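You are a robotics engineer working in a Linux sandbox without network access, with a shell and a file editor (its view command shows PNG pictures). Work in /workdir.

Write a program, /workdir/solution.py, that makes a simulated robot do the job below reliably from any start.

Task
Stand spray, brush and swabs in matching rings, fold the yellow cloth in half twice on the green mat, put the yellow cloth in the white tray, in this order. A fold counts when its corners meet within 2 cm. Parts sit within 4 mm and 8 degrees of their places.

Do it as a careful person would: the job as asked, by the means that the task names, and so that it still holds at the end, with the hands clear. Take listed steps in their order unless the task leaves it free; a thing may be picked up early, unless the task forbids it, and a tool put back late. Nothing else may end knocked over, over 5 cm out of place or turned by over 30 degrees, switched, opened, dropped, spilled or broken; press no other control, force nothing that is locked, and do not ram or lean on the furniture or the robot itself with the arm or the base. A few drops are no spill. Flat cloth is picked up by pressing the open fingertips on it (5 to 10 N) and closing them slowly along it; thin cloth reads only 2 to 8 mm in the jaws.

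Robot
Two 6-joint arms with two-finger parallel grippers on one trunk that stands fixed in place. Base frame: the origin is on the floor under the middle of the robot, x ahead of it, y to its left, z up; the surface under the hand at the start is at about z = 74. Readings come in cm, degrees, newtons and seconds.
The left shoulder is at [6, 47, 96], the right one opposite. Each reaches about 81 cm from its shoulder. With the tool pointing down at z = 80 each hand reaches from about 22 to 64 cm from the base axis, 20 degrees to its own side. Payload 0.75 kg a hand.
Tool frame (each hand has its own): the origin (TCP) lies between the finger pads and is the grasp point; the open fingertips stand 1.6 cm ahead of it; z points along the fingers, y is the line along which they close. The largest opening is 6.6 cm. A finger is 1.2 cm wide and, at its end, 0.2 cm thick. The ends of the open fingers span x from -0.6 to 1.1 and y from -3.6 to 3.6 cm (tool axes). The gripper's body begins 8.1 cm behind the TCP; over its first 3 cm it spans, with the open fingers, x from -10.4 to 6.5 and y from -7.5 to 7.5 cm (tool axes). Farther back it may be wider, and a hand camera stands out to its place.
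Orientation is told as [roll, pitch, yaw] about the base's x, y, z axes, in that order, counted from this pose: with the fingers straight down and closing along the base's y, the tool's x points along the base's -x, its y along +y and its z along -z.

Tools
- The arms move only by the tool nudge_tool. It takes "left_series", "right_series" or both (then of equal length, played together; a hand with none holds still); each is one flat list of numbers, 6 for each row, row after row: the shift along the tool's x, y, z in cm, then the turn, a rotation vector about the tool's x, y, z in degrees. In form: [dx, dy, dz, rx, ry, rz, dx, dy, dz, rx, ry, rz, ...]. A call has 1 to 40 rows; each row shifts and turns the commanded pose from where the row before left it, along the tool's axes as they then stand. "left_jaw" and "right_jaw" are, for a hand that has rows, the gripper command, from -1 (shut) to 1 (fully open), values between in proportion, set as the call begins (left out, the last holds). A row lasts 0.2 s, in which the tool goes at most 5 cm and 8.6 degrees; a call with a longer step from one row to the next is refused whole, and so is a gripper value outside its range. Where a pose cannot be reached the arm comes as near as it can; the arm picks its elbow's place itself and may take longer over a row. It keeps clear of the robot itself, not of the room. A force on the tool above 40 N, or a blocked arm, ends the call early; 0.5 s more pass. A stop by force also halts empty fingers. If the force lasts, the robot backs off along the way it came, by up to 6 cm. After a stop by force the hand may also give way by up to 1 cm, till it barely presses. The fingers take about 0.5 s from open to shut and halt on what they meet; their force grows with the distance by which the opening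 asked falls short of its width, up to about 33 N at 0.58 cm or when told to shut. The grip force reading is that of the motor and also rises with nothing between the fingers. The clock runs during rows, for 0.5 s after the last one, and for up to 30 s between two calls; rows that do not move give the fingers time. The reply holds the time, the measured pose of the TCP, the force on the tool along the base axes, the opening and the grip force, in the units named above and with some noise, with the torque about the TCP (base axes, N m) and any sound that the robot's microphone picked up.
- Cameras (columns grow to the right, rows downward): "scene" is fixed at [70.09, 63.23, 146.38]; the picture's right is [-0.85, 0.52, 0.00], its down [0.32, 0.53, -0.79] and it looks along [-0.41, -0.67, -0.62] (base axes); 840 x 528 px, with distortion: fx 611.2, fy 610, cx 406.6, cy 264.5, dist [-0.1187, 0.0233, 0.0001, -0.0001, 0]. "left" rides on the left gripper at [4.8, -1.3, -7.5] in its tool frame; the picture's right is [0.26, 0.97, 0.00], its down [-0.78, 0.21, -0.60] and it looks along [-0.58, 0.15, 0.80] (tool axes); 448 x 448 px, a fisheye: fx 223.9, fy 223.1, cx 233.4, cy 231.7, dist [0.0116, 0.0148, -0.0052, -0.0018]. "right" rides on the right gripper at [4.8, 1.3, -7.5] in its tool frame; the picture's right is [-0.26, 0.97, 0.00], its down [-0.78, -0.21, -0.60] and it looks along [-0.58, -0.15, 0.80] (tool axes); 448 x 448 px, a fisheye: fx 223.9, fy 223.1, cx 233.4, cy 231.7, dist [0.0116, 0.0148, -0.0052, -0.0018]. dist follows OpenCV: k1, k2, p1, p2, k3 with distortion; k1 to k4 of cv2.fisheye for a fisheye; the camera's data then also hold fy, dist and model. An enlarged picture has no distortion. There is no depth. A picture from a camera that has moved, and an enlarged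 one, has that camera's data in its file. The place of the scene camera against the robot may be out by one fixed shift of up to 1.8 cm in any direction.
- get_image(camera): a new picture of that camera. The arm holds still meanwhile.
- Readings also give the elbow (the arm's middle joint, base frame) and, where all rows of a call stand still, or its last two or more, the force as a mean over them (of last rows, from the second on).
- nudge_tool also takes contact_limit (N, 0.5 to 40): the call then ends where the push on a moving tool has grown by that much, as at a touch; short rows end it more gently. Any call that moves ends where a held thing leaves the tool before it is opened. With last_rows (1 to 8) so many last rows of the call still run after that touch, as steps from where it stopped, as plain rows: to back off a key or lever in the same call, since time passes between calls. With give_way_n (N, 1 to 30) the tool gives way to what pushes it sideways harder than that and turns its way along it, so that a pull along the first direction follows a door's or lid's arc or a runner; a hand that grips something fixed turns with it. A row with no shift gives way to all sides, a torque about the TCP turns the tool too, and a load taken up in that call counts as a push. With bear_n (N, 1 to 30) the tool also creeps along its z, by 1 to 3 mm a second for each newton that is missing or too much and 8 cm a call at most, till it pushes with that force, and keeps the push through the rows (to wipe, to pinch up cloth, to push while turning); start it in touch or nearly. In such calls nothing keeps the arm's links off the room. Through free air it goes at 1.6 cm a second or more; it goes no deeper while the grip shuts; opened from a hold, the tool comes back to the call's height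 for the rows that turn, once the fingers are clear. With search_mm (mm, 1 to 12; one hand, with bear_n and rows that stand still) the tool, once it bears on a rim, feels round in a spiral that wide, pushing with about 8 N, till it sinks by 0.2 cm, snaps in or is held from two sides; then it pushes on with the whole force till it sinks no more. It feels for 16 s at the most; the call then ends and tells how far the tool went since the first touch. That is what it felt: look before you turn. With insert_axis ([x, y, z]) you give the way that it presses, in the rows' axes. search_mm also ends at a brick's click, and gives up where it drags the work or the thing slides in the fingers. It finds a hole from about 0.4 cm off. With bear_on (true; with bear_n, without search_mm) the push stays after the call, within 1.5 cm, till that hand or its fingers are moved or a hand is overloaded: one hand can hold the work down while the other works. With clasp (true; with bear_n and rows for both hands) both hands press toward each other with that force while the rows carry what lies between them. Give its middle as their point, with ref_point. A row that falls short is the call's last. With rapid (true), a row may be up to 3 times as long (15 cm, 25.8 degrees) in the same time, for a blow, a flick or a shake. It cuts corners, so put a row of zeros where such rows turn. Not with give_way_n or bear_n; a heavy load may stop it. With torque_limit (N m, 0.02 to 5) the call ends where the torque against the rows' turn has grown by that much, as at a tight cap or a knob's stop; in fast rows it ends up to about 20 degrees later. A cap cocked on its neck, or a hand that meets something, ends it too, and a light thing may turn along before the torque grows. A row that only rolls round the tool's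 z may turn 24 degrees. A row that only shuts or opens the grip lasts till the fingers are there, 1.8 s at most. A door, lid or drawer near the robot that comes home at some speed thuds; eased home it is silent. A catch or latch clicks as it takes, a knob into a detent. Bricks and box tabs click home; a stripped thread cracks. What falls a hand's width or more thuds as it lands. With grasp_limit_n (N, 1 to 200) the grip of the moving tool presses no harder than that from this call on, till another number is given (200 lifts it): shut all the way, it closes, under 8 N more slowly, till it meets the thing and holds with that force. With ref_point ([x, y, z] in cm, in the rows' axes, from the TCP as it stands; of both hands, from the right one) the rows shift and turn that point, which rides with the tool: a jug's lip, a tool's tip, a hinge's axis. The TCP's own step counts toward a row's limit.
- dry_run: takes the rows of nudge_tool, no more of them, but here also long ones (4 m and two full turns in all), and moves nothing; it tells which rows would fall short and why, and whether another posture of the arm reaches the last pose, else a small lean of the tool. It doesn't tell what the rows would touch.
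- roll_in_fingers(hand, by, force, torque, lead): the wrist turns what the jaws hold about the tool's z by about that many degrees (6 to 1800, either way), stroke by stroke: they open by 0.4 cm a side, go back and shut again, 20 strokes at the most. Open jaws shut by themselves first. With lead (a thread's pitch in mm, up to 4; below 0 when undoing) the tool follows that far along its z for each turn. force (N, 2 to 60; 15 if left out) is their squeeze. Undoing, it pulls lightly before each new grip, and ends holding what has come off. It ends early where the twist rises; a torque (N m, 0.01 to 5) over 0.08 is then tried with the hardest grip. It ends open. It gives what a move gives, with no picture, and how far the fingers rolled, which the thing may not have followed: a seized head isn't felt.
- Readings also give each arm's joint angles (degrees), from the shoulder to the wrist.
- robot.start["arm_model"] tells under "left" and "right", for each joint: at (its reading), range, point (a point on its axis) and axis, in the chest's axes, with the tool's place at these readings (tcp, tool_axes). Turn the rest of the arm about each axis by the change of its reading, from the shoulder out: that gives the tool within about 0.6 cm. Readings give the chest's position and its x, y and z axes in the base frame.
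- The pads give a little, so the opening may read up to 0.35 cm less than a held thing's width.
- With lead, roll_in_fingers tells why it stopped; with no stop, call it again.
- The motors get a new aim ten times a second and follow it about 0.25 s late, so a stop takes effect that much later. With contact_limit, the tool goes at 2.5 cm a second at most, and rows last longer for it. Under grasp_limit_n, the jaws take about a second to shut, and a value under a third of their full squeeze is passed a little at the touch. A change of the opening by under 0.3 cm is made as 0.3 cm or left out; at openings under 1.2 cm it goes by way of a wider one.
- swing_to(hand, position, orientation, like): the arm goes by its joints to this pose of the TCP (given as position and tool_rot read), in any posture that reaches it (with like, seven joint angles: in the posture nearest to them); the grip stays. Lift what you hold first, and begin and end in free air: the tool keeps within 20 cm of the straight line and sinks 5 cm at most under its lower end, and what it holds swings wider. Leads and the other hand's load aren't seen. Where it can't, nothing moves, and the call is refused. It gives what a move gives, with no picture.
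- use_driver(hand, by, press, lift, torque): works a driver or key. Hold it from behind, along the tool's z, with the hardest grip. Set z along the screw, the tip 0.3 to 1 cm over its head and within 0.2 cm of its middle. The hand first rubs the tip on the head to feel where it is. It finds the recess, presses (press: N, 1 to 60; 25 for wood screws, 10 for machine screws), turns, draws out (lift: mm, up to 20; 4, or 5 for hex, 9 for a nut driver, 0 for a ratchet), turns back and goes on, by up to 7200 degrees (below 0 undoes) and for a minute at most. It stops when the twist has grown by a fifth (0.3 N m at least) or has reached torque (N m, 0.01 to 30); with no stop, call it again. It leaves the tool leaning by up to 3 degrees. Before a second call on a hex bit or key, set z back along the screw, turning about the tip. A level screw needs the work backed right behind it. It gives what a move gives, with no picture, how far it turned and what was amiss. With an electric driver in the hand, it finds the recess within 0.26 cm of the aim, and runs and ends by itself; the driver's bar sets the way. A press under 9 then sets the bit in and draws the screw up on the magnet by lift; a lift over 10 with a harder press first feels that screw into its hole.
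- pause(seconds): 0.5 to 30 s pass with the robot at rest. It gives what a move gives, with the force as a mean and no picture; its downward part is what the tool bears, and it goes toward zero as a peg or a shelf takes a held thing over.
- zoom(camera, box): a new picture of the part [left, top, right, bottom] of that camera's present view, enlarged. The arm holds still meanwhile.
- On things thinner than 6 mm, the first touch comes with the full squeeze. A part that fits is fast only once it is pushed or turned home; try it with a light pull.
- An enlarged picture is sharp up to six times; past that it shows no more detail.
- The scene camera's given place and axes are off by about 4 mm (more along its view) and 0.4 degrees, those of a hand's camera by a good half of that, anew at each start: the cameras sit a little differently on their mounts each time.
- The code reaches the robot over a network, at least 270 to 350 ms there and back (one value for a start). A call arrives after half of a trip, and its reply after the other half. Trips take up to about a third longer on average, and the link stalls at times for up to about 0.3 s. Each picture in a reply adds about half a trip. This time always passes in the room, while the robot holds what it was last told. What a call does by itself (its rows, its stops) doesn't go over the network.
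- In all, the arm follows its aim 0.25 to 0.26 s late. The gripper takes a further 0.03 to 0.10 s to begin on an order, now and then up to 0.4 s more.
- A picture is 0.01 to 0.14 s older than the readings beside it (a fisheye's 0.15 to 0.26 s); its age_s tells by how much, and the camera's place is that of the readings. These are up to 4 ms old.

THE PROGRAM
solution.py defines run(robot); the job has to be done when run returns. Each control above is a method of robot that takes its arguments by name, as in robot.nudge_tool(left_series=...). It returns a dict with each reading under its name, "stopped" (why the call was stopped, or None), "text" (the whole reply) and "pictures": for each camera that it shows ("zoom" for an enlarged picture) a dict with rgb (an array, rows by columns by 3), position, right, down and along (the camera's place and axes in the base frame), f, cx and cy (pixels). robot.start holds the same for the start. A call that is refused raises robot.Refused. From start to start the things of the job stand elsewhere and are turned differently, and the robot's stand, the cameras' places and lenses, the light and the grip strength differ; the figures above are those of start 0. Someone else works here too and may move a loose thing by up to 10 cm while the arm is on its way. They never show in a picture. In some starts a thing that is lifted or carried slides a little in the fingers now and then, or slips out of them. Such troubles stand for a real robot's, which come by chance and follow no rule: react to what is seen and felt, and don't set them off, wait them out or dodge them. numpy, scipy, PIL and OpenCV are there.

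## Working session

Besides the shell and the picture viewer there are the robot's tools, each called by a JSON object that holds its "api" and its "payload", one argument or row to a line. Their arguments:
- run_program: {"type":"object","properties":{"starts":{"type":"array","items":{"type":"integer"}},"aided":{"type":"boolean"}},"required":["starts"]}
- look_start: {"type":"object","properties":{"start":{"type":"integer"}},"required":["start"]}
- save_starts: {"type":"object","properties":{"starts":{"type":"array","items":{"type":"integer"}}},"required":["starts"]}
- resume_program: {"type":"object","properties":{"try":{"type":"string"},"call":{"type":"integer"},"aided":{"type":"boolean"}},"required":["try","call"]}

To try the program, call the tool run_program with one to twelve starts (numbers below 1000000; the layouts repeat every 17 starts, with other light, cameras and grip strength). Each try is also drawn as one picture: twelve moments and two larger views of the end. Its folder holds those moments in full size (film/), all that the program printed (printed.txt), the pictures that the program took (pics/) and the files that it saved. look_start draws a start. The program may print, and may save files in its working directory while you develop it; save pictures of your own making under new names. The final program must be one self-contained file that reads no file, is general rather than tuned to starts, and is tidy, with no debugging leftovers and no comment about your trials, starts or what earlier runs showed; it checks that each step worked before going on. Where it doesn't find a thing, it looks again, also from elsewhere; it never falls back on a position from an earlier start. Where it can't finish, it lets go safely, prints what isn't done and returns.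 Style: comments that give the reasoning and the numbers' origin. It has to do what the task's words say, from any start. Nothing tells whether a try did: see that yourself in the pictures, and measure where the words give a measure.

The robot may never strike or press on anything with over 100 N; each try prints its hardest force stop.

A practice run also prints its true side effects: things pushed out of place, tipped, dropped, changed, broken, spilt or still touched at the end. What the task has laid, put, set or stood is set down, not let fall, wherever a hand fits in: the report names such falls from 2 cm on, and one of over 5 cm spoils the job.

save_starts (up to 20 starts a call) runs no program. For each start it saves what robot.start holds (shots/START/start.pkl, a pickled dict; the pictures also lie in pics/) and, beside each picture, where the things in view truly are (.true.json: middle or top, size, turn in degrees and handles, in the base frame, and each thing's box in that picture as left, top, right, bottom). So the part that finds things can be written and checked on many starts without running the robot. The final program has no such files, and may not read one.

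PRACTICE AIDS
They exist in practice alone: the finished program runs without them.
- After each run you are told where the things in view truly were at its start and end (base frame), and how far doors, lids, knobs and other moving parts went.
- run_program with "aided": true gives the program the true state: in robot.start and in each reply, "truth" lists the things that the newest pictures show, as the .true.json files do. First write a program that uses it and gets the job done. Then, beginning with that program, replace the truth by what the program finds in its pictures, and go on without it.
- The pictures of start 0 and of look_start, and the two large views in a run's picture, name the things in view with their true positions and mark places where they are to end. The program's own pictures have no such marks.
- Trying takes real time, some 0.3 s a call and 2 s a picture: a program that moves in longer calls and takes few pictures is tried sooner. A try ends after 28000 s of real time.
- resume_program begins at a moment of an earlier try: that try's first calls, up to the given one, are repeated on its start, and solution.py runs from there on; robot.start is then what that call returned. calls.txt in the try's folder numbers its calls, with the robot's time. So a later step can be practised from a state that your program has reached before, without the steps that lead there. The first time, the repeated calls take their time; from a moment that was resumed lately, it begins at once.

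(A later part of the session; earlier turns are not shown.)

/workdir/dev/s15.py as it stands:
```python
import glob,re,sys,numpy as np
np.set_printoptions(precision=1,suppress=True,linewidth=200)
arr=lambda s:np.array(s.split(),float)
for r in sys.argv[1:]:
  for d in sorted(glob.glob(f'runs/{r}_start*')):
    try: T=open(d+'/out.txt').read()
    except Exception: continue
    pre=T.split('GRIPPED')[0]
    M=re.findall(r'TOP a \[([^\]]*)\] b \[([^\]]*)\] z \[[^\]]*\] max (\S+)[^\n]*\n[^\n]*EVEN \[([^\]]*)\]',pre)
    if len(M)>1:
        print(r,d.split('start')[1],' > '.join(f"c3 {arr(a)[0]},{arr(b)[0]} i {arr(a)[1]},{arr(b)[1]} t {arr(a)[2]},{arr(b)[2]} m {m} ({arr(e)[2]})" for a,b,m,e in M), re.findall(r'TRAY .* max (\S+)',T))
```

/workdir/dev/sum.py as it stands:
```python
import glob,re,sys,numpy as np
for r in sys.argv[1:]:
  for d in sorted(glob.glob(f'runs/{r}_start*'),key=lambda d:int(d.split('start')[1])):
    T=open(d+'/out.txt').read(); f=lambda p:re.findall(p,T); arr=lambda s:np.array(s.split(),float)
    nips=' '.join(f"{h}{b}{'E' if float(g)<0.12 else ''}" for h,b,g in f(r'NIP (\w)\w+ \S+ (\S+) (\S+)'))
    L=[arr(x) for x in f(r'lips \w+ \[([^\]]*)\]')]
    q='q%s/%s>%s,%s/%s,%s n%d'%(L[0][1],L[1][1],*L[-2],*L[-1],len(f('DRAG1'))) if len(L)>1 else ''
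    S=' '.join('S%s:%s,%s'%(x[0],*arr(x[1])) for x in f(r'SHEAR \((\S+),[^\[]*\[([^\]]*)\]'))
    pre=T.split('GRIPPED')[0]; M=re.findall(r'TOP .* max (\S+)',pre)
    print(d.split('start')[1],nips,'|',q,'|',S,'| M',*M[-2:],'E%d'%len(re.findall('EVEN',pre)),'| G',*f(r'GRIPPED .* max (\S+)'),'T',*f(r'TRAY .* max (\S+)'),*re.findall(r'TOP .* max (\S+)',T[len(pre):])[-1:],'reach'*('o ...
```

{"api": "run_program", "payload": {
  "starts": [100105,100109,100111,100112,100119,100120,100121,100122,100123,100124,100126,100127],
  "aided": true
}}

```text
start 100105: the program ran to its end; ended at 151 s after 91 calls; force stops 1, the hardest at 41 N; side effects: polish cloth is still touched; picture: runs/084_start100105/film.png
truly, at the start (base frame, cm): screen spray middle [60.0, -22.8, 79.6], turned 149.0 degrees; dust brush middle [60.8, -35.2, 78.2], turned -93.0 degrees; swab tube middle [68.4, -33.7, 78.0], turned -13.0 degrees; yellow cloth middle [45.0, 10.9, 74.3], its own corners [[26.7, 25.9, 74.3], [30.1, -6.2, 74.3], [62.2, -3.5, 74.3], [58.8, 28.6, 74.3]], 100% lying open; green mat top [47.3, 8.0, 74.2], turned 90.0 degrees; white tray top [39.1, -25.0, 74.4], turned 90.0 degrees; minus contact middle [35.6, -83.1, 75.5], turned -90.0 degrees; bridge contact middle [42.2, -83.1, 75.5], turned -90.0 degrees; contact rest middle [44.8, -85.5, 74.5], turned -90.0 degrees; lower battery shell middle [44.8, -64.0, 74.6], turned -90.0 degrees; white tray middle [41.8, -25.0, 75.7], turned -90.0 degrees; upper battery shell middle [56.3, -64.0, 74.7], turned -90.0 degrees; battery cell middle [34.8, -43.0, 75.5], turned -90.0 degrees; battery cell middle [38.8, -43.0, 75.5], turned 90.0 degrees; battery cell middle [42.8, -43.0, 75.5], turned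 90.0 degrees
truly, at the end (base frame, cm): screen spray middle [60.0, -22.8, 79.6], turned 149.0 degrees; dust brush middle [60.8, -35.2, 78.2], turned -93.0 degrees; swab tube middle [68.4, -33.7, 78.0], turned -13.0 degrees; yellow cloth middle [36.2, 14.1, 74.9], its own corners [[44.4, 22.3, 74.3], [44.0, 21.0, 74.8], [43.8, 21.5, 74.8], [44.1, 22.1, 74.5]], 26% lying open; green mat top [47.3, 8.0, 74.2], turned 90.0 degrees; white tray top [39.1, -25.0, 74.4], turned 90.0 degrees; port board middle [48.8, 58.8, 75.6], turned -90.0 degrees; loudspeaker middle [54.7, 58.8, 75.7], turned -90.0 degrees; vibration motor middle [54.7, 62.8, 75.7], turned -90.0 degrees; module rest middle [53.3, 63.0, 74.7], turned -90.0 degrees; link strip middle [59.3, 63.4, 75.6], turned -90.0 degrees; phone battery middle [48.7, 65.4, 75.7], turned -90.0 degrees

start 100109: the program ran to its end; ended at 243 s after 142 calls; force stops 0; side effects: none; picture: runs/084_start100109/film.png
truly, at the start (base frame, cm): screen spray middle [66.5, -18.6, 79.6], turned 165.0 degrees; dust brush middle [65.7, -30.4, 78.2], turned -76.0 degrees; swab tube middle [60.9, -41.2, 78.0], turned 7.0 degrees; yellow cloth middle [45.7, 5.7, 74.3], its own corners [[27.6, 21.0, 74.3], [30.5, -11.2, 74.3], [62.7, -9.0, 74.3], [59.8, 23.2, 74.3]], 100% lying open; green mat top [47.3, 8.0, 74.2], turned 90.0 degrees; white tray top [39.1, -25.0, 74.4], turned 90.0 degrees; minus contact middle [35.6, -83.1, 75.5], turned -90.0 degrees; bridge contact middle [42.2, -83.1, 75.5], turned -90.0 degrees; contact rest middle [44.8, -85.5, 74.5], turned -90.0 degrees; lower battery shell middle [44.8, -64.0, 74.6], turned -90.0 degrees; white tray middle [41.8, -25.0, 75.7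], turned -90.0 degrees; upper battery shell middle [56.3, -64.0, 74.7], turned -90.0 degrees; battery cell middle [34.8, -43.0, 75.5], turned -90.0 degrees; battery cell middle [38.8, -43.0, 75.5], turned 90.0 degrees
truly, at the end (base frame, cm): screen spray middle [66.5, -18.6, 79.6], turned 165.0 degrees; dust brush middle [65.7, -30.4, 78.2], turned -76.0 degrees; swab tube middle [60.9, -41.2, 78.0], turned 7.0 degrees; yellow cloth middle [38.6, -24.8, 74.9], its own corners [[46.3, -17.1, 74.5], [46.3, -17.3, 74.9], [45.8, -16.5, 74.8], [45.4, -16.7, 74.6]], 27% lying open; green mat top [47.3, 8.0, 74.2], turned 90.0 degrees; white tray top [39.1, -25.0, 74.4], turned 90.0 degrees; white tray middle [41.8, -25.0, 75.7], turned -90.0 degrees; port board middle [48.8, 58.8, 75.6], turned -90.0 degrees; battery cell middle [50.8, -43.0, 75.5], turned -90.0 degrees; battery cell middle [54.8, -43.0, 75.5], turned 90.0 degrees; battery cell middle [46.8, -43.0, 75.5], turned -90.0 degrees; battery cell middle [42.8, -43.0, 75.5], turned 90.0 degrees; cell rest middle [44.8, -43.0, 74.5], turned -90.0 degrees; loudspeaker middle [54.7, 58.8, 75.7], turned -90.0 degrees; battery cell middle [38.8, -43.0, 75.5], turned 90.0 degrees; phone battery middle [48.7, 65.4, 75.7], turned -90.0 degrees

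start 100111: the program ran to its end; ended at 241 s after 142 calls; force stops 0; side effects: none; picture: runs/084_start100111/film.png
truly, at the start (base frame, cm): screen spray middle [65.6, -42.1, 79.6], turned 99.0 degrees; dust brush middle [62.4, -29.7, 78.2], turned -149.0 degrees; swab tube middle [59.4, -42.3, 78.0], turned 51.0 degrees; yellow cloth middle [46.4, 0.3, 74.3], its own corners [[29.2, 16.6, 74.3], [30.3, -15.7, 74.3], [62.6, -15.3, 74.3], [61.5, 17.0, 74.3]], 100% lying open; green mat top [47.3, -2.0, 74.2], turned 90.0 degrees; white tray top [39.1, -35.0, 74.4], turned 90.0 degrees; white tray middle [41.8, -35.0, 75.7], turned -90.0 degrees; battery cell middle [38.8, -53.0, 75.5], turned 90.0 degrees; battery cell middle [42.8, -53.0, 75.5], turned 90.0 degrees; battery cell middle [34.8, -53.0, 75.5], turned -90.0 degrees; battery cell middle [46.8, -53.0, 75.5], turned -90.0 degrees; cell rest middle [44.8, -53.0, 74.5], turned -90.0 degrees; battery cell middle [50.8, -53.0, 75.5], turned -90.0 degrees; battery cell middle [54.8, -53.0, 75.5], turned 90.0 degrees; lower battery shell middle [44.8, -74.0, 74.6], turned -90.0 degrees; upper battery shell middle [56.3, -74.0, 74.7], turned -90.0 degrees
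truly, at the end (base frame, cm): screen spray middle [65.6, -42.1, 79.6], turned 99.0 degrees; dust brush middle [62.4, -29.7, 78.2], turned -149.0 degrees; swab tube middle [59.4, -42.3, 78.0], turned 51.0 degrees; yellow cloth middle [38.9, -35.2, 74.9], its own corners [[46.7, -27.4, 74.5], [46.5, -27.3, 75.0], [46.4, -27.2, 74.8], [46.0, -27.5, 74.7]], 26% lying open; green mat top [47.3, -2.0, 74.2], turned 90.0 degrees; white tray top [39.1, -35.0, 74.4], turned 90.0 degrees; white tray middle [41.8, -35.0, 75.7], turned -90.0 degrees; port board middle [48.8, 48.8, 75.6], turned -90.0 degrees; battery cell middle [50.8, -53.0, 75.5], turned -90.0 degrees; battery cell middle [54.8, -53.0, 75.5], turned 90.0 degrees; battery cell middle [46.8, -53.0, 75.5], turned -90.0 degrees; battery cell middle [42.8, -53.0, 75.5], turned 90.0 degrees; cell rest middle [44.8, -53.0, 74.5], turned -90.0 degrees; loudspeaker middle [54.7, 48.8, 75.7], turned -90.0 degrees; battery cell middle [38.8, -53.0, 75.5], turned 90.0 degrees; phone battery middle [48.7, 55.4, 75.7], turned -90.0 degrees

start 100112: the program ran to its end; ended at 221 s after 131 calls; force stops 0; side effects: none; picture: runs/084_start100112/film.png
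truly, at the start (base frame, cm): screen spray middle [60.2, -24.7, 79.6], turned 162.0 degrees; dust brush middle [66.1, -20.2, 78.2], turned 82.0 degrees; swab tube middle [71.7, -24.4, 78.0], turned -24.0 degrees; yellow cloth middle [45.5, 6.0, 74.3], its own corners [[27.3, 21.2, 74.3], [30.4, -11.0, 74.3], [62.6, -8.6, 74.3], [59.5, 23.6, 74.3]], 100% lying open; green mat top [47.3, 8.0, 74.2], turned 90.0 degrees; white tray top [39.1, -25.0, 74.4], turned 90.0 degrees; white tray middle [41.8, -25.0, 75.7], turned -90.0 degrees; battery cell middle [42.8, -43.0, 75.5], turned 90.0 degrees; battery cell middle [38.8, -43.0, 75.5], turned 90.0 degrees; battery cell middle [46.8, -43.0, 75.5], turned -90.0 degrees; battery cell middle [34.8, -43.0, 75.5], turned -90.0 degrees; cell rest middle [44.8, -43.0, 74.5], turned -90.0 degrees; battery cell middle [50.8, -43.0, 75.5], turned -90.0 degrees; battery cell middle [54.8, -43.0, 75.5], turned 90.0 degrees
truly, at the end (base frame, cm): screen spray middle [60.2, -24.7, 79.6], turned 162.0 degrees; dust brush middle [66.1, -20.2, 78.2], turned 82.0 degrees; swab tube middle [71.7, -24.4, 78.0], turned -24.0 degrees; yellow cloth middle [38.6, -24.7, 74.9], its own corners [[45.9, -15.7, 74.5], [46.1, -17.7, 74.9], [45.5, -16.3, 74.9], [45.3, -16.0, 74.7]], 27% lying open; green mat top [47.3, 8.0, 74.2], turned 90.0 degrees; white tray top [39.1, -25.0, 74.4], turned 90.0 degrees; white tray middle [41.8, -25.0, 75.7], turned -90.0 degrees; port board middle [48.8, 58.8, 75.6], turned -90.0 degrees; battery cell middle [50.8, -43.0, 75.5], turned -90.0 degrees; battery cell middle [54.8, -43.0, 75.5], turned 90.0 degrees; battery cell middle [46.8, -43.0, 75.5], turned -90.0 degrees; battery cell middle [42.8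, -43.0, 75.5], turned 90.0 degrees; cell rest middle [44.8, -43.0, 74.5], turned -90.0 degrees; battery cell middle [38.8, -43.0, 75.5], turned 90.0 degrees; loudspeaker middle [54.7, 58.8, 75.7], turned -90.0 degrees; battery cell middle [34.8, -43.0, 75.5], turned -90.0 degrees

start 100119: the program ran to its end; ended at 247 s after 143 calls; force stops 0; side effects: none; picture: runs/084_start100119/film.png
truly, at the start (base frame, cm): screen spray middle [61.7, -24.2, 79.6], turned 8.0 degrees; dust brush middle [62.6, -29.8, 78.2], turned 40.0 degrees; swab tube middle [70.8, -25.1, 78.0], turned -26.0 degrees; yellow cloth middle [49.1, 4.6, 74.3], its own corners [[30.7, 19.5, 74.3], [34.2, -12.6, 74.3], [66.4, -9.7, 74.3], [62.9, 22.4, 74.3]], 100% lying open; green mat top [47.3, 8.0, 74.2], turned 90.0 degrees; white tray top [39.1, -25.0, 74.4], turned 90.0 degrees; white tray middle [41.8, -25.0, 75.7], turned -90.0 degrees; battery cell middle [34.8, -43.0, 75.5], turned -90.0 degrees; battery cell middle [38.8, -43.0, 75.5], turned 90.0 degrees; battery cell middle [42.8, -43.0, 75.5], turned 90.0 degrees; battery cell middle [46.8, -43.0, 75.5], turned -90.0 degrees; cell rest middle [44.8, -43.0, 74.5], turned -90.0 degrees; battery cell middle [50.8, -43.0, 75.5], turned -90.0 degrees; battery cell middle [54.8, -43.0, 75.5], turned 90.0 degrees
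truly, at the end (base frame, cm): screen spray middle [61.7, -24.2, 79.6], turned 8.0 degrees; dust brush middle [62.6, -29.8, 78.2], turned 40.0 degrees; swab tube middle [70.8, -25.1, 78.0], turned -26.0 degrees; yellow cloth middle [39.1, -25.3, 74.8], its own corners [[47.2, -17.9, 74.5], [47.0, -17.9, 75.0], [47.1, -17.8, 74.8], [46.6, -17.6, 74.6]], 26% lying open; green mat top [47.3, 8.0, 74.2], turned 90.0 degrees; white tray top [39.1, -25.0, 74.4], turned 90.0 degrees; white tray middle [41.8, -25.0, 75.7], turned -90.0 degrees; port board middle [48.8, 58.8, 75.6], turned -90.0 degrees; battery cell middle [50.8, -43.0, 75.5], turned -90.0 degrees; battery cell middle [54.8, -43.0, 75.5], turned 90.0 degrees; battery cell middle [46.8, -43.0, 75.5], turned -90.0 degrees; battery cell middle [42.8, -43.0, 75.5], turned 90.0 degrees; cell rest middle [44.8, -43.0, 74.5], turned -90.0 degrees; battery cell middle [38.8, -43.0, 75.5], turned 90.0 degrees; loudspeaker middle [54.7, 58.8, 75.7], turned -90.0 degrees; phone battery middle [48.7, 65.4, 75.7], turned -90.0 degrees

start 100120: the program ran to its end; ended at 224 s after 131 calls; force stops 0; side effects: none; picture: runs/084_start100120/film.png
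truly, at the start (base frame, cm): screen spray middle [67.1, -28.9, 79.6], turned -89.0 degrees; dust brush middle [61.1, -39.8, 78.2], turned 88.0 degrees; swab tube middle [60.5, -25.8, 78.0], turned -92.0 degrees; yellow cloth middle [49.2, 7.8, 74.3], its own corners [[32.6, 24.6, 74.3], [32.7, -7.7, 74.3], [65.0, -8.3, 74.3], [64.9, 24.0, 74.3]], 100% lying open; green mat top [47.3, 8.0, 74.2], turned 90.0 degrees; white tray top [39.1, -25.0, 74.4], turned 90.0 degrees; battery cell middle [42.8, -43.0, 75.5], turned 90.0 degrees; battery cell middle [38.8, -43.0, 75.5], turned 90.0 degrees; battery cell middle [46.8, -43.0, 75.5], turned -90.0 degrees; battery cell middle [34.8, -43.0, 75.5], turned -90.0 degrees; cell rest middle [44.8, -43.0, 74.5], turned -90.0 degrees; battery cell middle [50.8, -43.0, 75.5], turned -90.0 degrees; white tray middle [41.8, -25.0, 75.7], turned -90.0 degrees; battery cell middle [54.8, -43.0, 75.5], turned 90.0 degrees; lower battery shell middle [44.8, -64.0, 74.6], turned -90.0 degrees; upper battery shell middle [56.3, -64.0, 74.7], turned -90.0 degrees
truly, at the end (base frame, cm): screen spray middle [67.1, -28.9, 79.6], turned -89.0 degrees; dust brush middle [61.1, -39.8, 78.2], turned 88.0 degrees; swab tube middle [60.5, -25.8, 78.0], turned -92.0 degrees; yellow cloth middle [39.3, -25.3, 74.8], its own corners [[47.6, -17.8, 74.5], [47.6, -18.6, 74.9], [47.4, -18.0, 74.9], [46.7, -17.6, 74.7]], 27% lying open; green mat top [47.3, 8.0, 74.2], turned 90.0 degrees; white tray top [39.1, -25.0, 74.4], turned 90.0 degrees; white tray middle [41.8, -25.0, 75.7], turned -90.0 degrees; port board middle [48.8, 58.8, 75.6], turned -90.0 degrees; battery cell middle [50.8, -43.0, 75.5], turned -90.0 degrees; battery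 cell middle [54.8, -43.0, 75.5], turned 90.0 degrees; battery cell middle [46.8, -43.0, 75.5], turned -90.0 degrees; battery cell middle [42.8, -43.0, 75.5], turned 90.0 degrees; cell rest middle [44.8, -43.0, 74.5], turned -90.0 degrees; loudspeaker middle [54.7, 58.8, 75.7], turned -90.0 degrees; battery cell middle [38.8, -43.0, 75.5], turned 90.0 degrees; phone battery middle [48.7, 65.4, 75.7], turned -90.0 degrees

start 100121: the program ran to its end; ended at 241 s after 141 calls; force stops 0; side effects: none; picture: runs/084_start100121/film.png
truly, at the start (base frame, cm): screen spray middle [59.1, -27.2, 79.6], turned 175.0 degrees; dust brush middle [71.4, -20.6, 78.2], turned 16.0 degrees; swab tube middle [63.7, -17.4, 78.0], turned 33.0 degrees; yellow cloth middle [46.0, 5.9, 74.3], its own corners [[28.0, 21.3, 74.3], [30.7, -10.9, 74.3], [62.9, -8.9, 74.3], [60.3, 23.3, 74.3]], 100% lying open; green mat top [47.3, 8.0, 74.2], turned 90.0 degrees; white tray top [39.1, -25.0, 74.4], turned 90.0 degrees; white tray middle [41.8, -25.0, 75.7], turned -90.0 degrees; battery cell middle [38.8, -43.0, 75.5], turned 90.0 degrees; battery cell middle [42.8, -43.0, 75.5], turned 90.0 degrees; battery cell middle [34.8, -43.0, 75.5], turned -90.0 degrees; battery cell middle [46.8, -43.0, 75.5], turned -90.0 degrees; cell rest middle [44.8, -43.0, 74.5], turned -90.0 degrees; battery cell middle [50.8, -43.0, 75.5], turned -90.0 degrees; battery cell middle [54.8, -43.0, 75.5], turned 90.0 degrees
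truly, at the end (base frame, cm): screen spray middle [59.1, -27.2, 79.6], turned 175.0 degrees; dust brush middle [71.4, -20.6, 78.2], turned 16.0 degrees; swab tube middle [63.7, -17.4, 78.0], turned 33.0 degrees; yellow cloth middle [39.3, -24.9, 74.8], its own corners [[47.1, -17.1, 74.5], [46.9, -17.0, 75.0], [47.0, -17.0, 74.8], [46.6, -16.9, 74.6]], 26% lying open; green mat top [47.3, 8.0, 74.2], turned 90.0 degrees; white tray top [39.1, -25.0, 74.4], turned 90.0 degrees; white tray middle [41.8, -25.0, 75.7], turned -90.0 degrees; port board middle [48.8, 58.8, 75.6], turned -90.0 degrees; battery cell middle [50.8, -43.0, 75.5], turned -90.0 degrees; battery cell middle [54.8, -43.0, 75.5], turned 90.0 degrees; battery cell middle [46.8, -43.0, 75.5], turned -90.0 degrees; battery cell middle [42.8, -43.0, 75.5], turned 90.0 degrees; cell rest middle [44.8, -43.0, 74.5], turned -90.0 degrees; battery cell middle [38.8, -43.0, 75.5], turned 90.0 degrees; loudspeaker middle [54.7, 58.8, 75.7], turned -90.0 degrees; battery cell middle [34.8, -43.0, 75.5], turned -90.0 degrees

start 100122: the program ran to its end; ended at 307 s after 182 calls; force stops 0; side effects: none; picture: runs/084_start100122/film.png
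truly, at the start (base frame, cm): screen spray middle [60.0, -22.8, 79.6], turned 149.0 degrees; dust brush middle [60.8, -35.2, 78.2], turned -93.0 degrees; swab tube middle [68.4, -33.7, 78.0], turned -13.0 degrees; yellow cloth middle [45.0, 10.9, 74.3], its own corners [[26.7, 25.9, 74.3], [30.1, -6.2, 74.3], [62.2, -3.5, 74.3], [58.8, 28.6, 74.3]], 100% lying open; green mat top [47.3, 8.0, 74.2], turned 90.0 degrees; white tray top [39.1, -25.0, 74.4], turned 90.0 degrees; battery cell middle [38.8, -43.0, 75.5], turned 90.0 degrees; battery cell middle [42.8, -43.0, 75.5], turned 90.0 degrees; white tray middle [41.8, -25.0, 75.7], turned -90.0 degrees; battery cell middle [34.8, -43.0, 75.5], turned -90.0 degrees; battery cell middle [46.8, -43.0, 75.5], turned -90.0 degrees; cell rest middle [44.8, -43.0, 74.5], turned -90.0 degrees; battery cell middle [50.8, -43.0, 75.5], turned -90.0 degrees; battery cell middle [54.8, -43.0, 75.5], turned 90.0 degrees; lower battery shell middle [44.8, -64.0, 74.6], turned -90.0 degrees
truly, at the end (base frame, cm): screen spray middle [60.0, -22.8, 79.6], turned 149.0 degrees; dust brush middle [60.8, -35.2, 78.2], turned -93.0 degrees; swab tube middle [68.4, -33.7, 78.0], turned -13.0 degrees; yellow cloth middle [39.2, -25.2, 74.8], its own corners [[47.5, -17.9, 74.5], [47.3, -18.0, 75.0], [47.2, -17.8, 74.8], [46.8, -17.5, 74.6]], 27% lying open; green mat top [47.3, 8.0, 74.2], turned 90.0 degrees; white tray top [39.4, -24.9, 74.4], turned 89.0 degrees; white tray middle [42.1, -24.9, 75.7], turned -91.0 degrees; port board middle [48.8, 58.8, 75.6], turned -90.0 degrees; battery cell middle [54.8, -43.0, 75.5], turned 90.0 degrees; battery cell middle [50.8, -43.0, 75.5], turned -90.0 degrees; battery cell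 middle [46.8, -43.0, 75.5], turned -90.0 degrees; battery cell middle [42.8, -43.0, 75.5], turned 90.0 degrees; cell rest middle [44.8, -43.0, 74.5], turned -90.0 degrees; loudspeaker middle [54.7, 58.8, 75.7], turned -90.0 degrees; battery cell middle [38.8, -43.0, 75.5], turned 90.0 degrees; phone battery middle [48.7, 65.4, 75.7], turned -90.0 degrees

start 100123: the program ran to its end; ended at 243 s after 141 calls; force stops 0; side effects: none; picture: runs/084_start100123/film.png
truly, at the start (base frame, cm): screen spray middle [68.1, -14.7, 79.6], turned 152.0 degrees; dust brush middle [72.3, -28.3, 78.2], turned -13.0 degrees; swab tube middle [62.2, -30.9, 78.0], turned -96.0 degrees; yellow cloth middle [45.4, 7.4, 74.3], its own corners [[27.6, 23.0, 74.3], [29.9, -9.2, 74.3], [62.2, -7.6, 74.3], [59.8, 24.7, 74.3]], 100% lying open; green mat top [47.3, 8.0, 74.2], turned 90.0 degrees; white tray top [39.1, -25.0, 74.4], turned 90.0 degrees; white tray middle [41.8, -25.0, 75.7], turned -90.0 degrees; battery cell middle [38.8, -43.0, 75.5], turned 90.0 degrees; battery cell middle [42.8, -43.0, 75.5], turned 90.0 degrees; battery cell middle [34.8, -43.0, 75.5], turned -90.0 degrees; battery cell middle [46.8, -43.0, 75.5], turned -90.0 degrees; cell rest middle [44.8, -43.0, 74.5], turned -90.0 degrees; battery cell middle [50.8, -43.0, 75.5], turned -90.0 degrees; battery cell middle [54.8, -43.0, 75.5], turned 90.0 degrees; lower battery shell middle [44.8, -64.0, 74.6], turned -90.0 degrees; upper battery shell middle [56.3, -64.0, 74.7], turned -90.0 degrees
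truly, at the end (base frame, cm): screen spray middle [68.1, -14.7, 79.6], turned 152.0 degrees; dust brush middle [72.3, -28.3, 78.2], turned -13.0 degrees; swab tube middle [62.2, -30.9, 78.0], turned -96.0 degrees; yellow cloth middle [39.4, -24.9, 74.9], its own corners [[47.6, -18.2, 74.5], [48.0, -18.2, 74.9], [47.6, -17.2, 74.9], [47.0, -17.8, 74.6]], 27% lying open; green mat top [47.3, 8.0, 74.2], turned 90.0 degrees; white tray top [39.1, -25.0, 74.4], turned 90.0 degrees; white tray middle [41.8, -25.0, 75.7], turned -90.0 degrees; port board middle [48.8, 58.8, 75.6], turned -90.0 degrees; battery cell middle [50.8, -43.0, 75.5], turned -90.0 degrees; battery cell middle [54.8, -43.0, 75.5], turned 90.0 degrees; battery cell middle [46.8, -43.0, 75.5], turned -90.0 degrees; battery cell middle [42.8, -43.0, 75.5], turned 90.0 degrees; cell rest middle [44.8, -43.0, 74.5], turned -90.0 degrees; battery cell middle [38.8, -43.0, 75.5], turned 90.0 degrees; loudspeaker middle [54.7, 58.8, 75.7], turned -90.0 degrees; battery cell middle [34.8, -43.0, 75.5], turned -90.0 degrees

start 100124: the program ran to its end; ended at 291 s after 177 calls; force stops 0; side effects: none; picture: runs/084_start100124/film.png
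truly, at the start (base frame, cm): screen spray middle [59.4, -21.9, 79.6], turned -11.0 degrees; dust brush middle [61.1, -36.8, 78.2], turned 155.0 degrees; swab tube middle [58.9, -27.8, 78.0], turned -26.0 degrees; yellow cloth middle [45.3, 7.2, 74.3], its own corners [[26.5, 21.6, 74.3], [31.0, -10.4, 74.3], [63.0, -6.6, 74.3], [58.5, 25.4, 74.3]], 100% lying open; green mat top [47.3, 8.0, 74.2], turned 90.0 degrees; white tray top [39.1, -25.0, 74.4], turned 90.0 degrees; battery cell middle [46.8, -43.0, 75.5], turned -90.0 degrees; battery cell middle [42.8, -43.0, 75.5], turned 90.0 degrees; battery cell middle [50.8, -43.0, 75.5], turned -90.0 degrees; battery cell middle [38.8, -43.0, 75.5], turned 90.0 degrees; cell rest middle [44.8, -43.0, 74.5], turned -90.0 degrees; battery cell middle [54.8, -43.0, 75.5], turned 90.0 degrees; battery cell middle [34.8, -43.0, 75.5], turned -90.0 degrees; white tray middle [41.8, -25.0, 75.7], turned -90.0 degrees; lower battery shell middle [44.8, -64.0, 74.6], turned -90.0 degrees; upper battery shell middle [56.3, -64.0, 74.7], turned -90.0 degrees
truly, at the end (base frame, cm): screen spray middle [59.4, -21.9, 79.6], turned -11.0 degrees; dust brush middle [61.1, -36.8, 78.2], turned 155.0 degrees; swab tube middle [58.9, -27.8, 78.0], turned -26.0 degrees; yellow cloth middle [39.1, -25.2, 74.9], its own corners [[47.3, -18.0, 74.5], [46.6, -17.7, 75.0], [46.5, -17.7, 74.9], [46.0, -16.7, 74.6]], 26% lying open; green mat top [47.3, 8.0, 74.2], turned 90.0 degrees; white tray top [39.1, -25.0, 74.4], turned 90.0 degrees; white tray middle [41.8, -25.0, 75.7], turned -90.0 degrees; port board middle [48.8, 58.8, 75.6], turned -90.0 degrees; battery cell middle [50.8, -43.0, 75.5], turned -90.0 degrees; battery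 cell middle [54.8, -43.0, 75.5], turned 90.0 degrees; battery cell middle [46.8, -43.0, 75.5], turned -90.0 degrees; battery cell middle [42.8, -43.0, 75.5], turned 90.0 degrees; cell rest middle [44.8, -43.0, 74.5], turned -90.0 degrees; battery cell middle [38.8, -43.0, 75.5], turned 90.0 degrees; loudspeaker middle [54.7, 58.8, 75.7], turned -90.0 degrees; phone battery middle [48.7, 65.4, 75.7], turned -90.0 degrees

start 100126: the program ran to its end; ended at 225 s after 132 calls; force stops 0; side effects: none; picture: runs/084_start100126/film.png
truly, at the start (base frame, cm): screen spray middle [66.5, -18.6, 79.6], turned 165.0 degrees; dust brush middle [65.7, -30.4, 78.2], turned -76.0 degrees; swab tube middle [60.9, -41.2, 78.0], turned 7.0 degrees; yellow cloth middle [45.7, 5.7, 74.3], its own corners [[27.6, 21.0, 74.3], [30.5, -11.2, 74.3], [62.7, -9.0, 74.3], [59.8, 23.2, 74.3]], 100% lying open; green mat top [47.3, 8.0, 74.2], turned 90.0 degrees; white tray top [39.1, -25.0, 74.4], turned 90.0 degrees; white tray middle [41.8, -25.0, 75.7], turned -90.0 degrees; battery cell middle [38.8, -43.0, 75.5], turned 90.0 degrees; battery cell middle [42.8, -43.0, 75.5], turned 90.0 degrees; battery cell middle [34.8, -43.0, 75.5], turned -90.0 degrees; battery cell middle [46.8, -43.0, 75.5], turned -90.0 degrees; cell rest middle [44.8, -43.0, 74.5], turned -90.0 degrees; battery cell middle [50.8, -43.0, 75.5], turned -90.0 degrees; battery cell middle [54.8, -43.0, 75.5], turned 90.0 degrees
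truly, at the end (base frame, cm): screen spray middle [66.5, -18.6, 79.6], turned 165.0 degrees; dust brush middle [65.7, -30.4, 78.2], turned -76.0 degrees; swab tube middle [60.9, -41.2, 78.0], turned 7.0 degrees; yellow cloth middle [37.9, -24.8, 74.8], its own corners [[45.4, -16.3, 74.5], [45.3, -17.5, 75.1], [45.1, -16.5, 74.9], [44.6, -16.4, 74.7]], 26% lying open; green mat top [47.3, 8.0, 74.2], turned 90.0 degrees; white tray top [39.1, -25.0, 74.4], turned 90.0 degrees; white tray middle [41.8, -25.0, 75.7], turned -90.0 degrees; port board middle [48.8, 58.8, 75.6], turned -90.0 degrees; battery cell middle [50.8, -43.0, 75.5], turned -90.0 degrees; battery cell middle [54.8, -43.0, 75.5], turned 90.0 degrees; battery cell middle [46.8, -43.0, 75.5], turned -90.0 degrees; battery cell middle [42.8, -43.0, 75.5], turned 90.0 degrees; cell rest middle [44.8, -43.0, 74.5], turned -90.0 degrees; loudspeaker middle [54.7, 58.8, 75.7], turned -90.0 degrees; battery cell middle [38.8, -43.0, 75.5], turned 90.0 degrees; phone battery middle [48.7, 65.4, 75.7], turned -90.0 degrees

start 100127: the program ran to its end; ended at 226 s after 131 calls; force stops 0; side effects: none; picture: runs/084_start100127/film.png
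truly, at the start (base frame, cm): screen spray middle [63.2, -22.2, 79.6], turned 116.0 degrees; dust brush middle [67.5, -30.3, 78.2], turned -115.0 degrees; swab tube middle [58.8, -28.6, 78.0], turned 77.0 degrees; yellow cloth middle [46.5, 6.3, 74.3], its own corners [[28.2, 21.4, 74.3], [31.5, -10.8, 74.3], [63.7, -8.2, 74.3], [60.4, 24.0, 74.3]], 100% lying open; green mat top [47.3, 8.0, 74.2], turned 90.0 degrees; white tray top [39.1, -25.0, 74.4], turned 90.0 degrees; white tray middle [41.8, -25.0, 75.7], turned -90.0 degrees; battery cell middle [42.8, -43.0, 75.5], turned 90.0 degrees; battery cell middle [38.8, -43.0, 75.5], turned 90.0 degrees; battery cell middle [46.8, -43.0, 75.5], turned -90.0 degrees; battery cell middle [34.8, -43.0, 75.5], turned -90.0 degrees; cell rest middle [44.8, -43.0, 74.5], turned -90.0 degrees; battery cell middle [50.8, -43.0, 75.5], turned -90.0 degrees; battery cell middle [54.8, -43.0, 75.5], turned 90.0 degrees; lower battery shell middle [44.8, -64.0, 74.6], turned -90.0 degrees; upper battery shell middle [56.3, -64.0, 74.7], turned -90.0 degrees
truly, at the end (base frame, cm): screen spray middle [63.2, -22.2, 79.6], turned 116.0 degrees; dust brush middle [67.5, -30.3, 78.2], turned -115.0 degrees; swab tube middle [58.8, -28.6, 78.0], turned 77.0 degrees; yellow cloth middle [39.1, -25.0, 74.8], its own corners [[47.1, -17.2, 74.5], [47.1, -17.8, 75.0], [47.0, -17.4, 74.8], [46.4, -17.3, 74.7]], 27% lying open; green mat top [47.3, 8.0, 74.2], turned 90.0 degrees; white tray top [39.1, -25.0, 74.4], turned 90.0 degrees; white tray middle [41.8, -25.0, 75.7], turned -90.0 degrees; port board middle [48.8, 58.8, 75.6], turned -90.0 degrees; battery cell middle [50.8, -43.0, 75.5], turned -90.0 degrees; battery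 cell middle [54.8, -43.0, 75.5], turned 90.0 degrees; battery cell middle [46.8, -43.0, 75.5], turned -90.0 degrees; battery cell middle [42.8, -43.0, 75.5], turned 90.0 degrees; cell rest middle [44.8, -43.0, 74.5], turned -90.0 degrees; battery cell middle [38.8, -43.0, 75.5], turned 90.0 degrees; loudspeaker middle [54.7, 58.8, 75.7], turned -90.0 degrees; phone battery middle [48.7, 65.4, 75.7], turned -90.0 degrees
```

```bash
cd /workdir; python3 dev/sum.py 084; python3 dev/s15.py 084; python3 dev/s13.py 084; wc -l src/*.py
```

```text
100105 l-0.01 r0.45 | q-2.4/-2.5>-0.4,0.0/-0.3,-0.2 n1 | S1.8:0.0,0.0 | M 1.9 1.4 E0 | G T   the cloth slipped out of the fingers in the second
100109 l0.17 r0.04 | q-2.6/-2.6>-0.2,-0.3/-0.1,-0.4 n1 | S1.8:-0.0,-0.1 | M 1.3 1.2 E2 | G 1.0 T 1.1 1.1  
100111 l-0.19 r0.21 | q-2.7/-4.1>-0.3,-0.4/-0.0,-0.2 n1 | S1.8:-0.0,-0.1 | M 1.3 0.8 E2 | G 0.8 T 0.7 0.7  
100112 l0.01 r-0.11 | q-2.7/-2.6>-0.4,-0.2/-0.2,-0.4 n1 | S1.8:-0.0,-0.3 | M 1.1 1.2 E1 | G 1.7 T 2.0 2.0  
100119 l-0.0 r0.28 | q-2.8/-2.5>-0.4,-0.1/-0.2,-0.3 n1 | S1.8:-0.0,-0.1 | M 1.5 0.7 E2 | G 0.8 T 0.7 0.7  
100120 l0.3 r0.38 | q-2.6/-4.1>0.0,-0.5/0.3,-0.2 n1 | S1.8:0.0,-0.2 | M 1.2 1.0 E1 | G 1.3 T 1.4 1.4  
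100121 l-0.06 r-0.12 | q-2.6/-2.7>-0.3,-0.3/-0.1,-0.2 n1 | S1.8:0.0,0.0 | M 1.2 0.7 E2 | G 0.6 T 0.5 0.5  
100122 l0.15 r0.33 | q-5.4/-2.5>-0.0,-0.6/0.3,-0.1 n3 | S1.8:0.0,0.0 | M 1.4 0.9 E2 | G 0.9 T 0.8 0.8  
100123 l0.13 r0.05 | q-2.7/-2.6>-0.3,-0.0/-0.2,-0.4 n1 | S1.8:-0.1,-0.3 | M 1.3 1.3 E2 | G 1.3 T 1.1 1.1  
100124 l0.04 r0.24 | q-2.5/-4.1>0.3,-0.5/0.4,-0.4 n3 | S1.8:0.0,-0.1 | M 1.8 1.8 E2 | G 1.8 T 1.8 1.8  
100126 l0.12 r-0.17 | q-2.8/-2.8>-0.5,-0.1/-0.3,-0.3 n1 | S1.8:-0.0,-0.3 | M 1.1 1.1 E1 | G 1.4 T 1.4 1.4  
100127 l-0.13 r0.09 | q-2.7/-2.7>-0.2,-0.3/0.0,-0.3 n1 | S1.8:0.0,0.0 | M 1.1 1.1 E1 | G 1.1 T 0.9 0.9  
084 100109 c3 -0.0,-0.8 i -0.2,-0.6 t -1.2,-0.3 m 1.3 (1.3) > c3 0.8,-0.9 i 0.7,-0.7 t 0.1,-0.3 m 1.2 (1.0) ['1.1']
084 100111 c3 -0.2,-0.8 i -0.3,-0.5 t -1.2,-0.3 m 1.3 (1.2) > c3 0.1,-0.8 i -0.0,-0.5 t -0.1,-0.3 m 0.8 (0.1) ['0.7']
084 100119 c3 -0.2,-0.4 i -0.8,0.0 t -1.4,-0.1 m 1.5 (1.4) > c3 0.3,-0.5 i 0.1,-0.1 t -0.2,-0.3 m 0.7 (0.6) ['0.7']
084 100121 c3 -0.2,-0.5 i -0.6,-0.2 t -1.1,-0.2 m 1.2 (1.2) > c3 0.4,-0.5 i 0.1,-0.3 t -0.1,-0.3 m 0.7 (0.7) ['0.5']
084 100122 c3 -0.0,-0.7 i -0.7,-0.1 t -1.2,-0.1 m 1.4 (1.2) > c3 0.5,-0.7 i 0.4,-0.3 t 0.1,-0.3 m 0.9 (0.5) ['0.8']
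084 100123 c3 -0.2,-0.5 i -0.1,-0.6 t -1.2,-0.2 m 1.3 (1.2) > c3 0.6,-0.6 i 1.1,-0.6 t 0.2,0.0 m 1.3 (1.3) ['1.1']
084 100124 c3 0.4,-0.7 i -1.2,-0.2 t -1.4,-0.3 m 1.8 (1.7) > c3 1.4,-1.1 i 0.1,-0.7 t 0.1,-0.8 m 1.8 (1.9) ['1.8']
11
y0    [15.4  18.95 22.7  22.9  23.   23.15 23.2 ]
zi    [0.3  0.3  0.35 0.4  0.4  0.75 1.  ]
zt    [0.5  0.5  0.5  0.5  0.55 0.8  1.  ]
a3    [-0.2 -0.2 -0.2 -0.2  0.   0.3  0.4]
ai    [-1.2  -1.   -0.65 -0.3  -0.1   0.05  0.1 ]
at    [-1.4 -1.4 -1.2 -1.2 -1.  -0.7 -0.5]
b3    [-0.9  -0.85 -0.8  -0.7  -0.5  -0.45 -0.4 ]
bi    [-0.6  -0.6  -0.45 -0.2  -0.2  -0.05  0.  ]
bt    [-0.3  -0.3  -0.3  -0.2  -0.15 -0.1  -0.1 ]
dai   [0.   0.   0.   0.   0.   0.05 0.1 ]
dat   [-0.1  -0.1  -0.05  0.    0.    0.    0.  ]
dbi   [-0.1 -0.1  0.   0.   0.1  0.1  0.1]
dbt   [-0.1  -0.05  0.    0.1   0.1   0.15  0.2 ]
max   [1.   1.05 1.15 1.3  1.35 1.65 1.8 ]
Ta3   [-0.1  -0.1   0.05  0.4   0.45  0.75  0.9 ]
Tai   [-0.5  -0.4  -0.05  0.7   0.85  1.3   1.5 ]
Tat   [-0.9  -0.6   0.    1.1   1.25  1.55  1.7 ]
Tb3   [-0.6  -0.4  -0.1   0.    0.    0.05  0.1 ]
Tbi   [-0.6  -0.4  -0.15  0.1   0.1   0.4   0.6 ]
Tbt   [-0.4  -0.25 -0.05  0.2   0.3   0.45  0.6 ]
Tmax  [0.5  0.6  0.75 1.1  1.4  1.9  2.  ]
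ma    [-1.5  -1.45 -1.4  -1.3  -1.2  -1.   -0.9 ]
mb    [-0.4 -0.3 -0.2 -0.1 -0.1 -0.1 -0.1]
ml    [-0.1  -0.1   0.    0.    0.1   0.25  0.4 ]
skew  [-0.3  -0.3  -0.15  0.    0.1   0.1   0.1 ]
84 100124 [23.   0.4  0.5  0.4 -1.2 -1.4 -0.7 -0.2 -0.3  0.  -0.1  0.   0.1  1.8] 1.8
84 100119 [23.   0.3  0.5 -0.2 -0.8 -1.4 -0.4  0.  -0.1  0.  -0.1  0.   0.1  1.5] 0.7
84 100122 [22.5  0.3  0.5 -0.  -0.7 -1.2 -0.7 -0.1 -0.1  0.   0.   0.1  0.1  1.4] 0.8
84 100111 [15.4  0.4  0.5 -0.2 -0.3 -1.2 -0.8 -0.5 -0.3  0.   0.  -0.1 -0.1  1.3] 0.7
84 100123 [23.1  0.4  0.5 -0.2 -0.1 -1.2 -0.5 -0.6 -0.2  0.   0.   0.   0.   1.3] 1.1
84 100109 [22.7  0.4  0.5 -0.  -0.2 -1.2 -0.8 -0.6 -0.3  0.   0.   0.1  0.   1.3] 1.1
84 100121 [22.7  0.3  0.5 -0.2 -0.6 -1.1 -0.5 -0.2 -0.2  0.   0.   0.   0.1  1.2] 0.5
84 100112 [22.8  0.4  0.5 -0.2 -0.1 -1.1 -0.5 -0.2 -0.1  0.  -0.1  0.1  0.   1.2] 2.0
84 100127 [23.   0.4  0.6  0.  -0.3 -0.9 -0.7 -0.2 -0.2  0.   0.   0.1  0.1  1.1] 0.9
84 100126 [23.2  0.5  0.6 -0.2 -0.  -0.9 -0.8 -0.4 -0.3  0.   0.  -0.1  0.   1.1] 1.4
84 100120 [22.9  1.   1.   0.2  0.1 -0.5 -0.9 -0.3 -0.3  0.1  0.   0.1  0.2  1. ] 1.4
by z
84 100120 [22.9  1.   1.   0.2  0.1 -0.5 -0.9 -0.3 -0.3  0.1  0.   0.1  0.2  1. ] 1.4
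84 100126 [23.2  0.5  0.6 -0.2 -0.  -0.9 -0.8 -0.4 -0.3  0.   0.  -0.1  0.   1.1] 1.4
84 100112 [22.8  0.4  0.5 -0.2 -0.1 -1.1 -0.5 -0.2 -0.1  0.  -0.1  0.1  0.   1.2] 2.0
84 100109 [22.7  0.4  0.5 -0.  -0.2 -1.2 -0.8 -0.6 -0.3  0.   0.   0.1  0.   1.3] 1.1
84 100123 [23.1  0.4  0.5 -0.2 -0.1 -1.2 -0.5 -0.6 -0.2  0.   0.   0.   0.   1.3] 1.1
84 100127 [23.   0.4  0.6  0.  -0.3 -0.9 -0.7 -0.2 -0.2  0.   0.   0.1  0.1  1.1] 0.9
84 100124 [23.   0.4  0.5  0.4 -1.2 -1.4 -0.7 -0.2 -0.3  0.  -0.1  0.   0.1  1.8] 1.8
84 100111 [15.4  0.4  0.5 -0.2 -0.3 -1.2 -0.8 -0.5 -0.3  0.   0.  -0.1 -0.1  1.3] 0.7
84 100122 [22.5  0.3  0.5 -0.  -0.7 -1.2 -0.7 -0.1 -0.1  0.   0.   0.1  0.1  1.4] 0.8
84 100121 [22.7  0.3  0.5 -0.2 -0.6 -1.1 -0.5 -0.2 -0.2  0.   0.   0.   0.1  1.2] 0.5
   187 src/a_base.py
   261 src/b_rig.py
   110 src/c_mat.py
   340 src/d_solids.py
    61 src/dbg.py
   188 src/e_bench.py
   375 src/f_items.py
   309 src/g_cloth.py
   405 src/h_fold.py
   191 src/x_all.py
    22 src/x_drop.py
    29 src/x_even.py
    23 src/x_look.py
    29 src/x_nip.py
    35 src/x_shear.py
    20 src/x_sq.py
   156 src/x_swing.py
    19 src/x_tilt.py
    29 src/x_tmp.py
    16 src/x_undo.py
    13 src/z_cloth.py
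    12 src/z_items.py
    31 src/z_main.py
  2861 total
```

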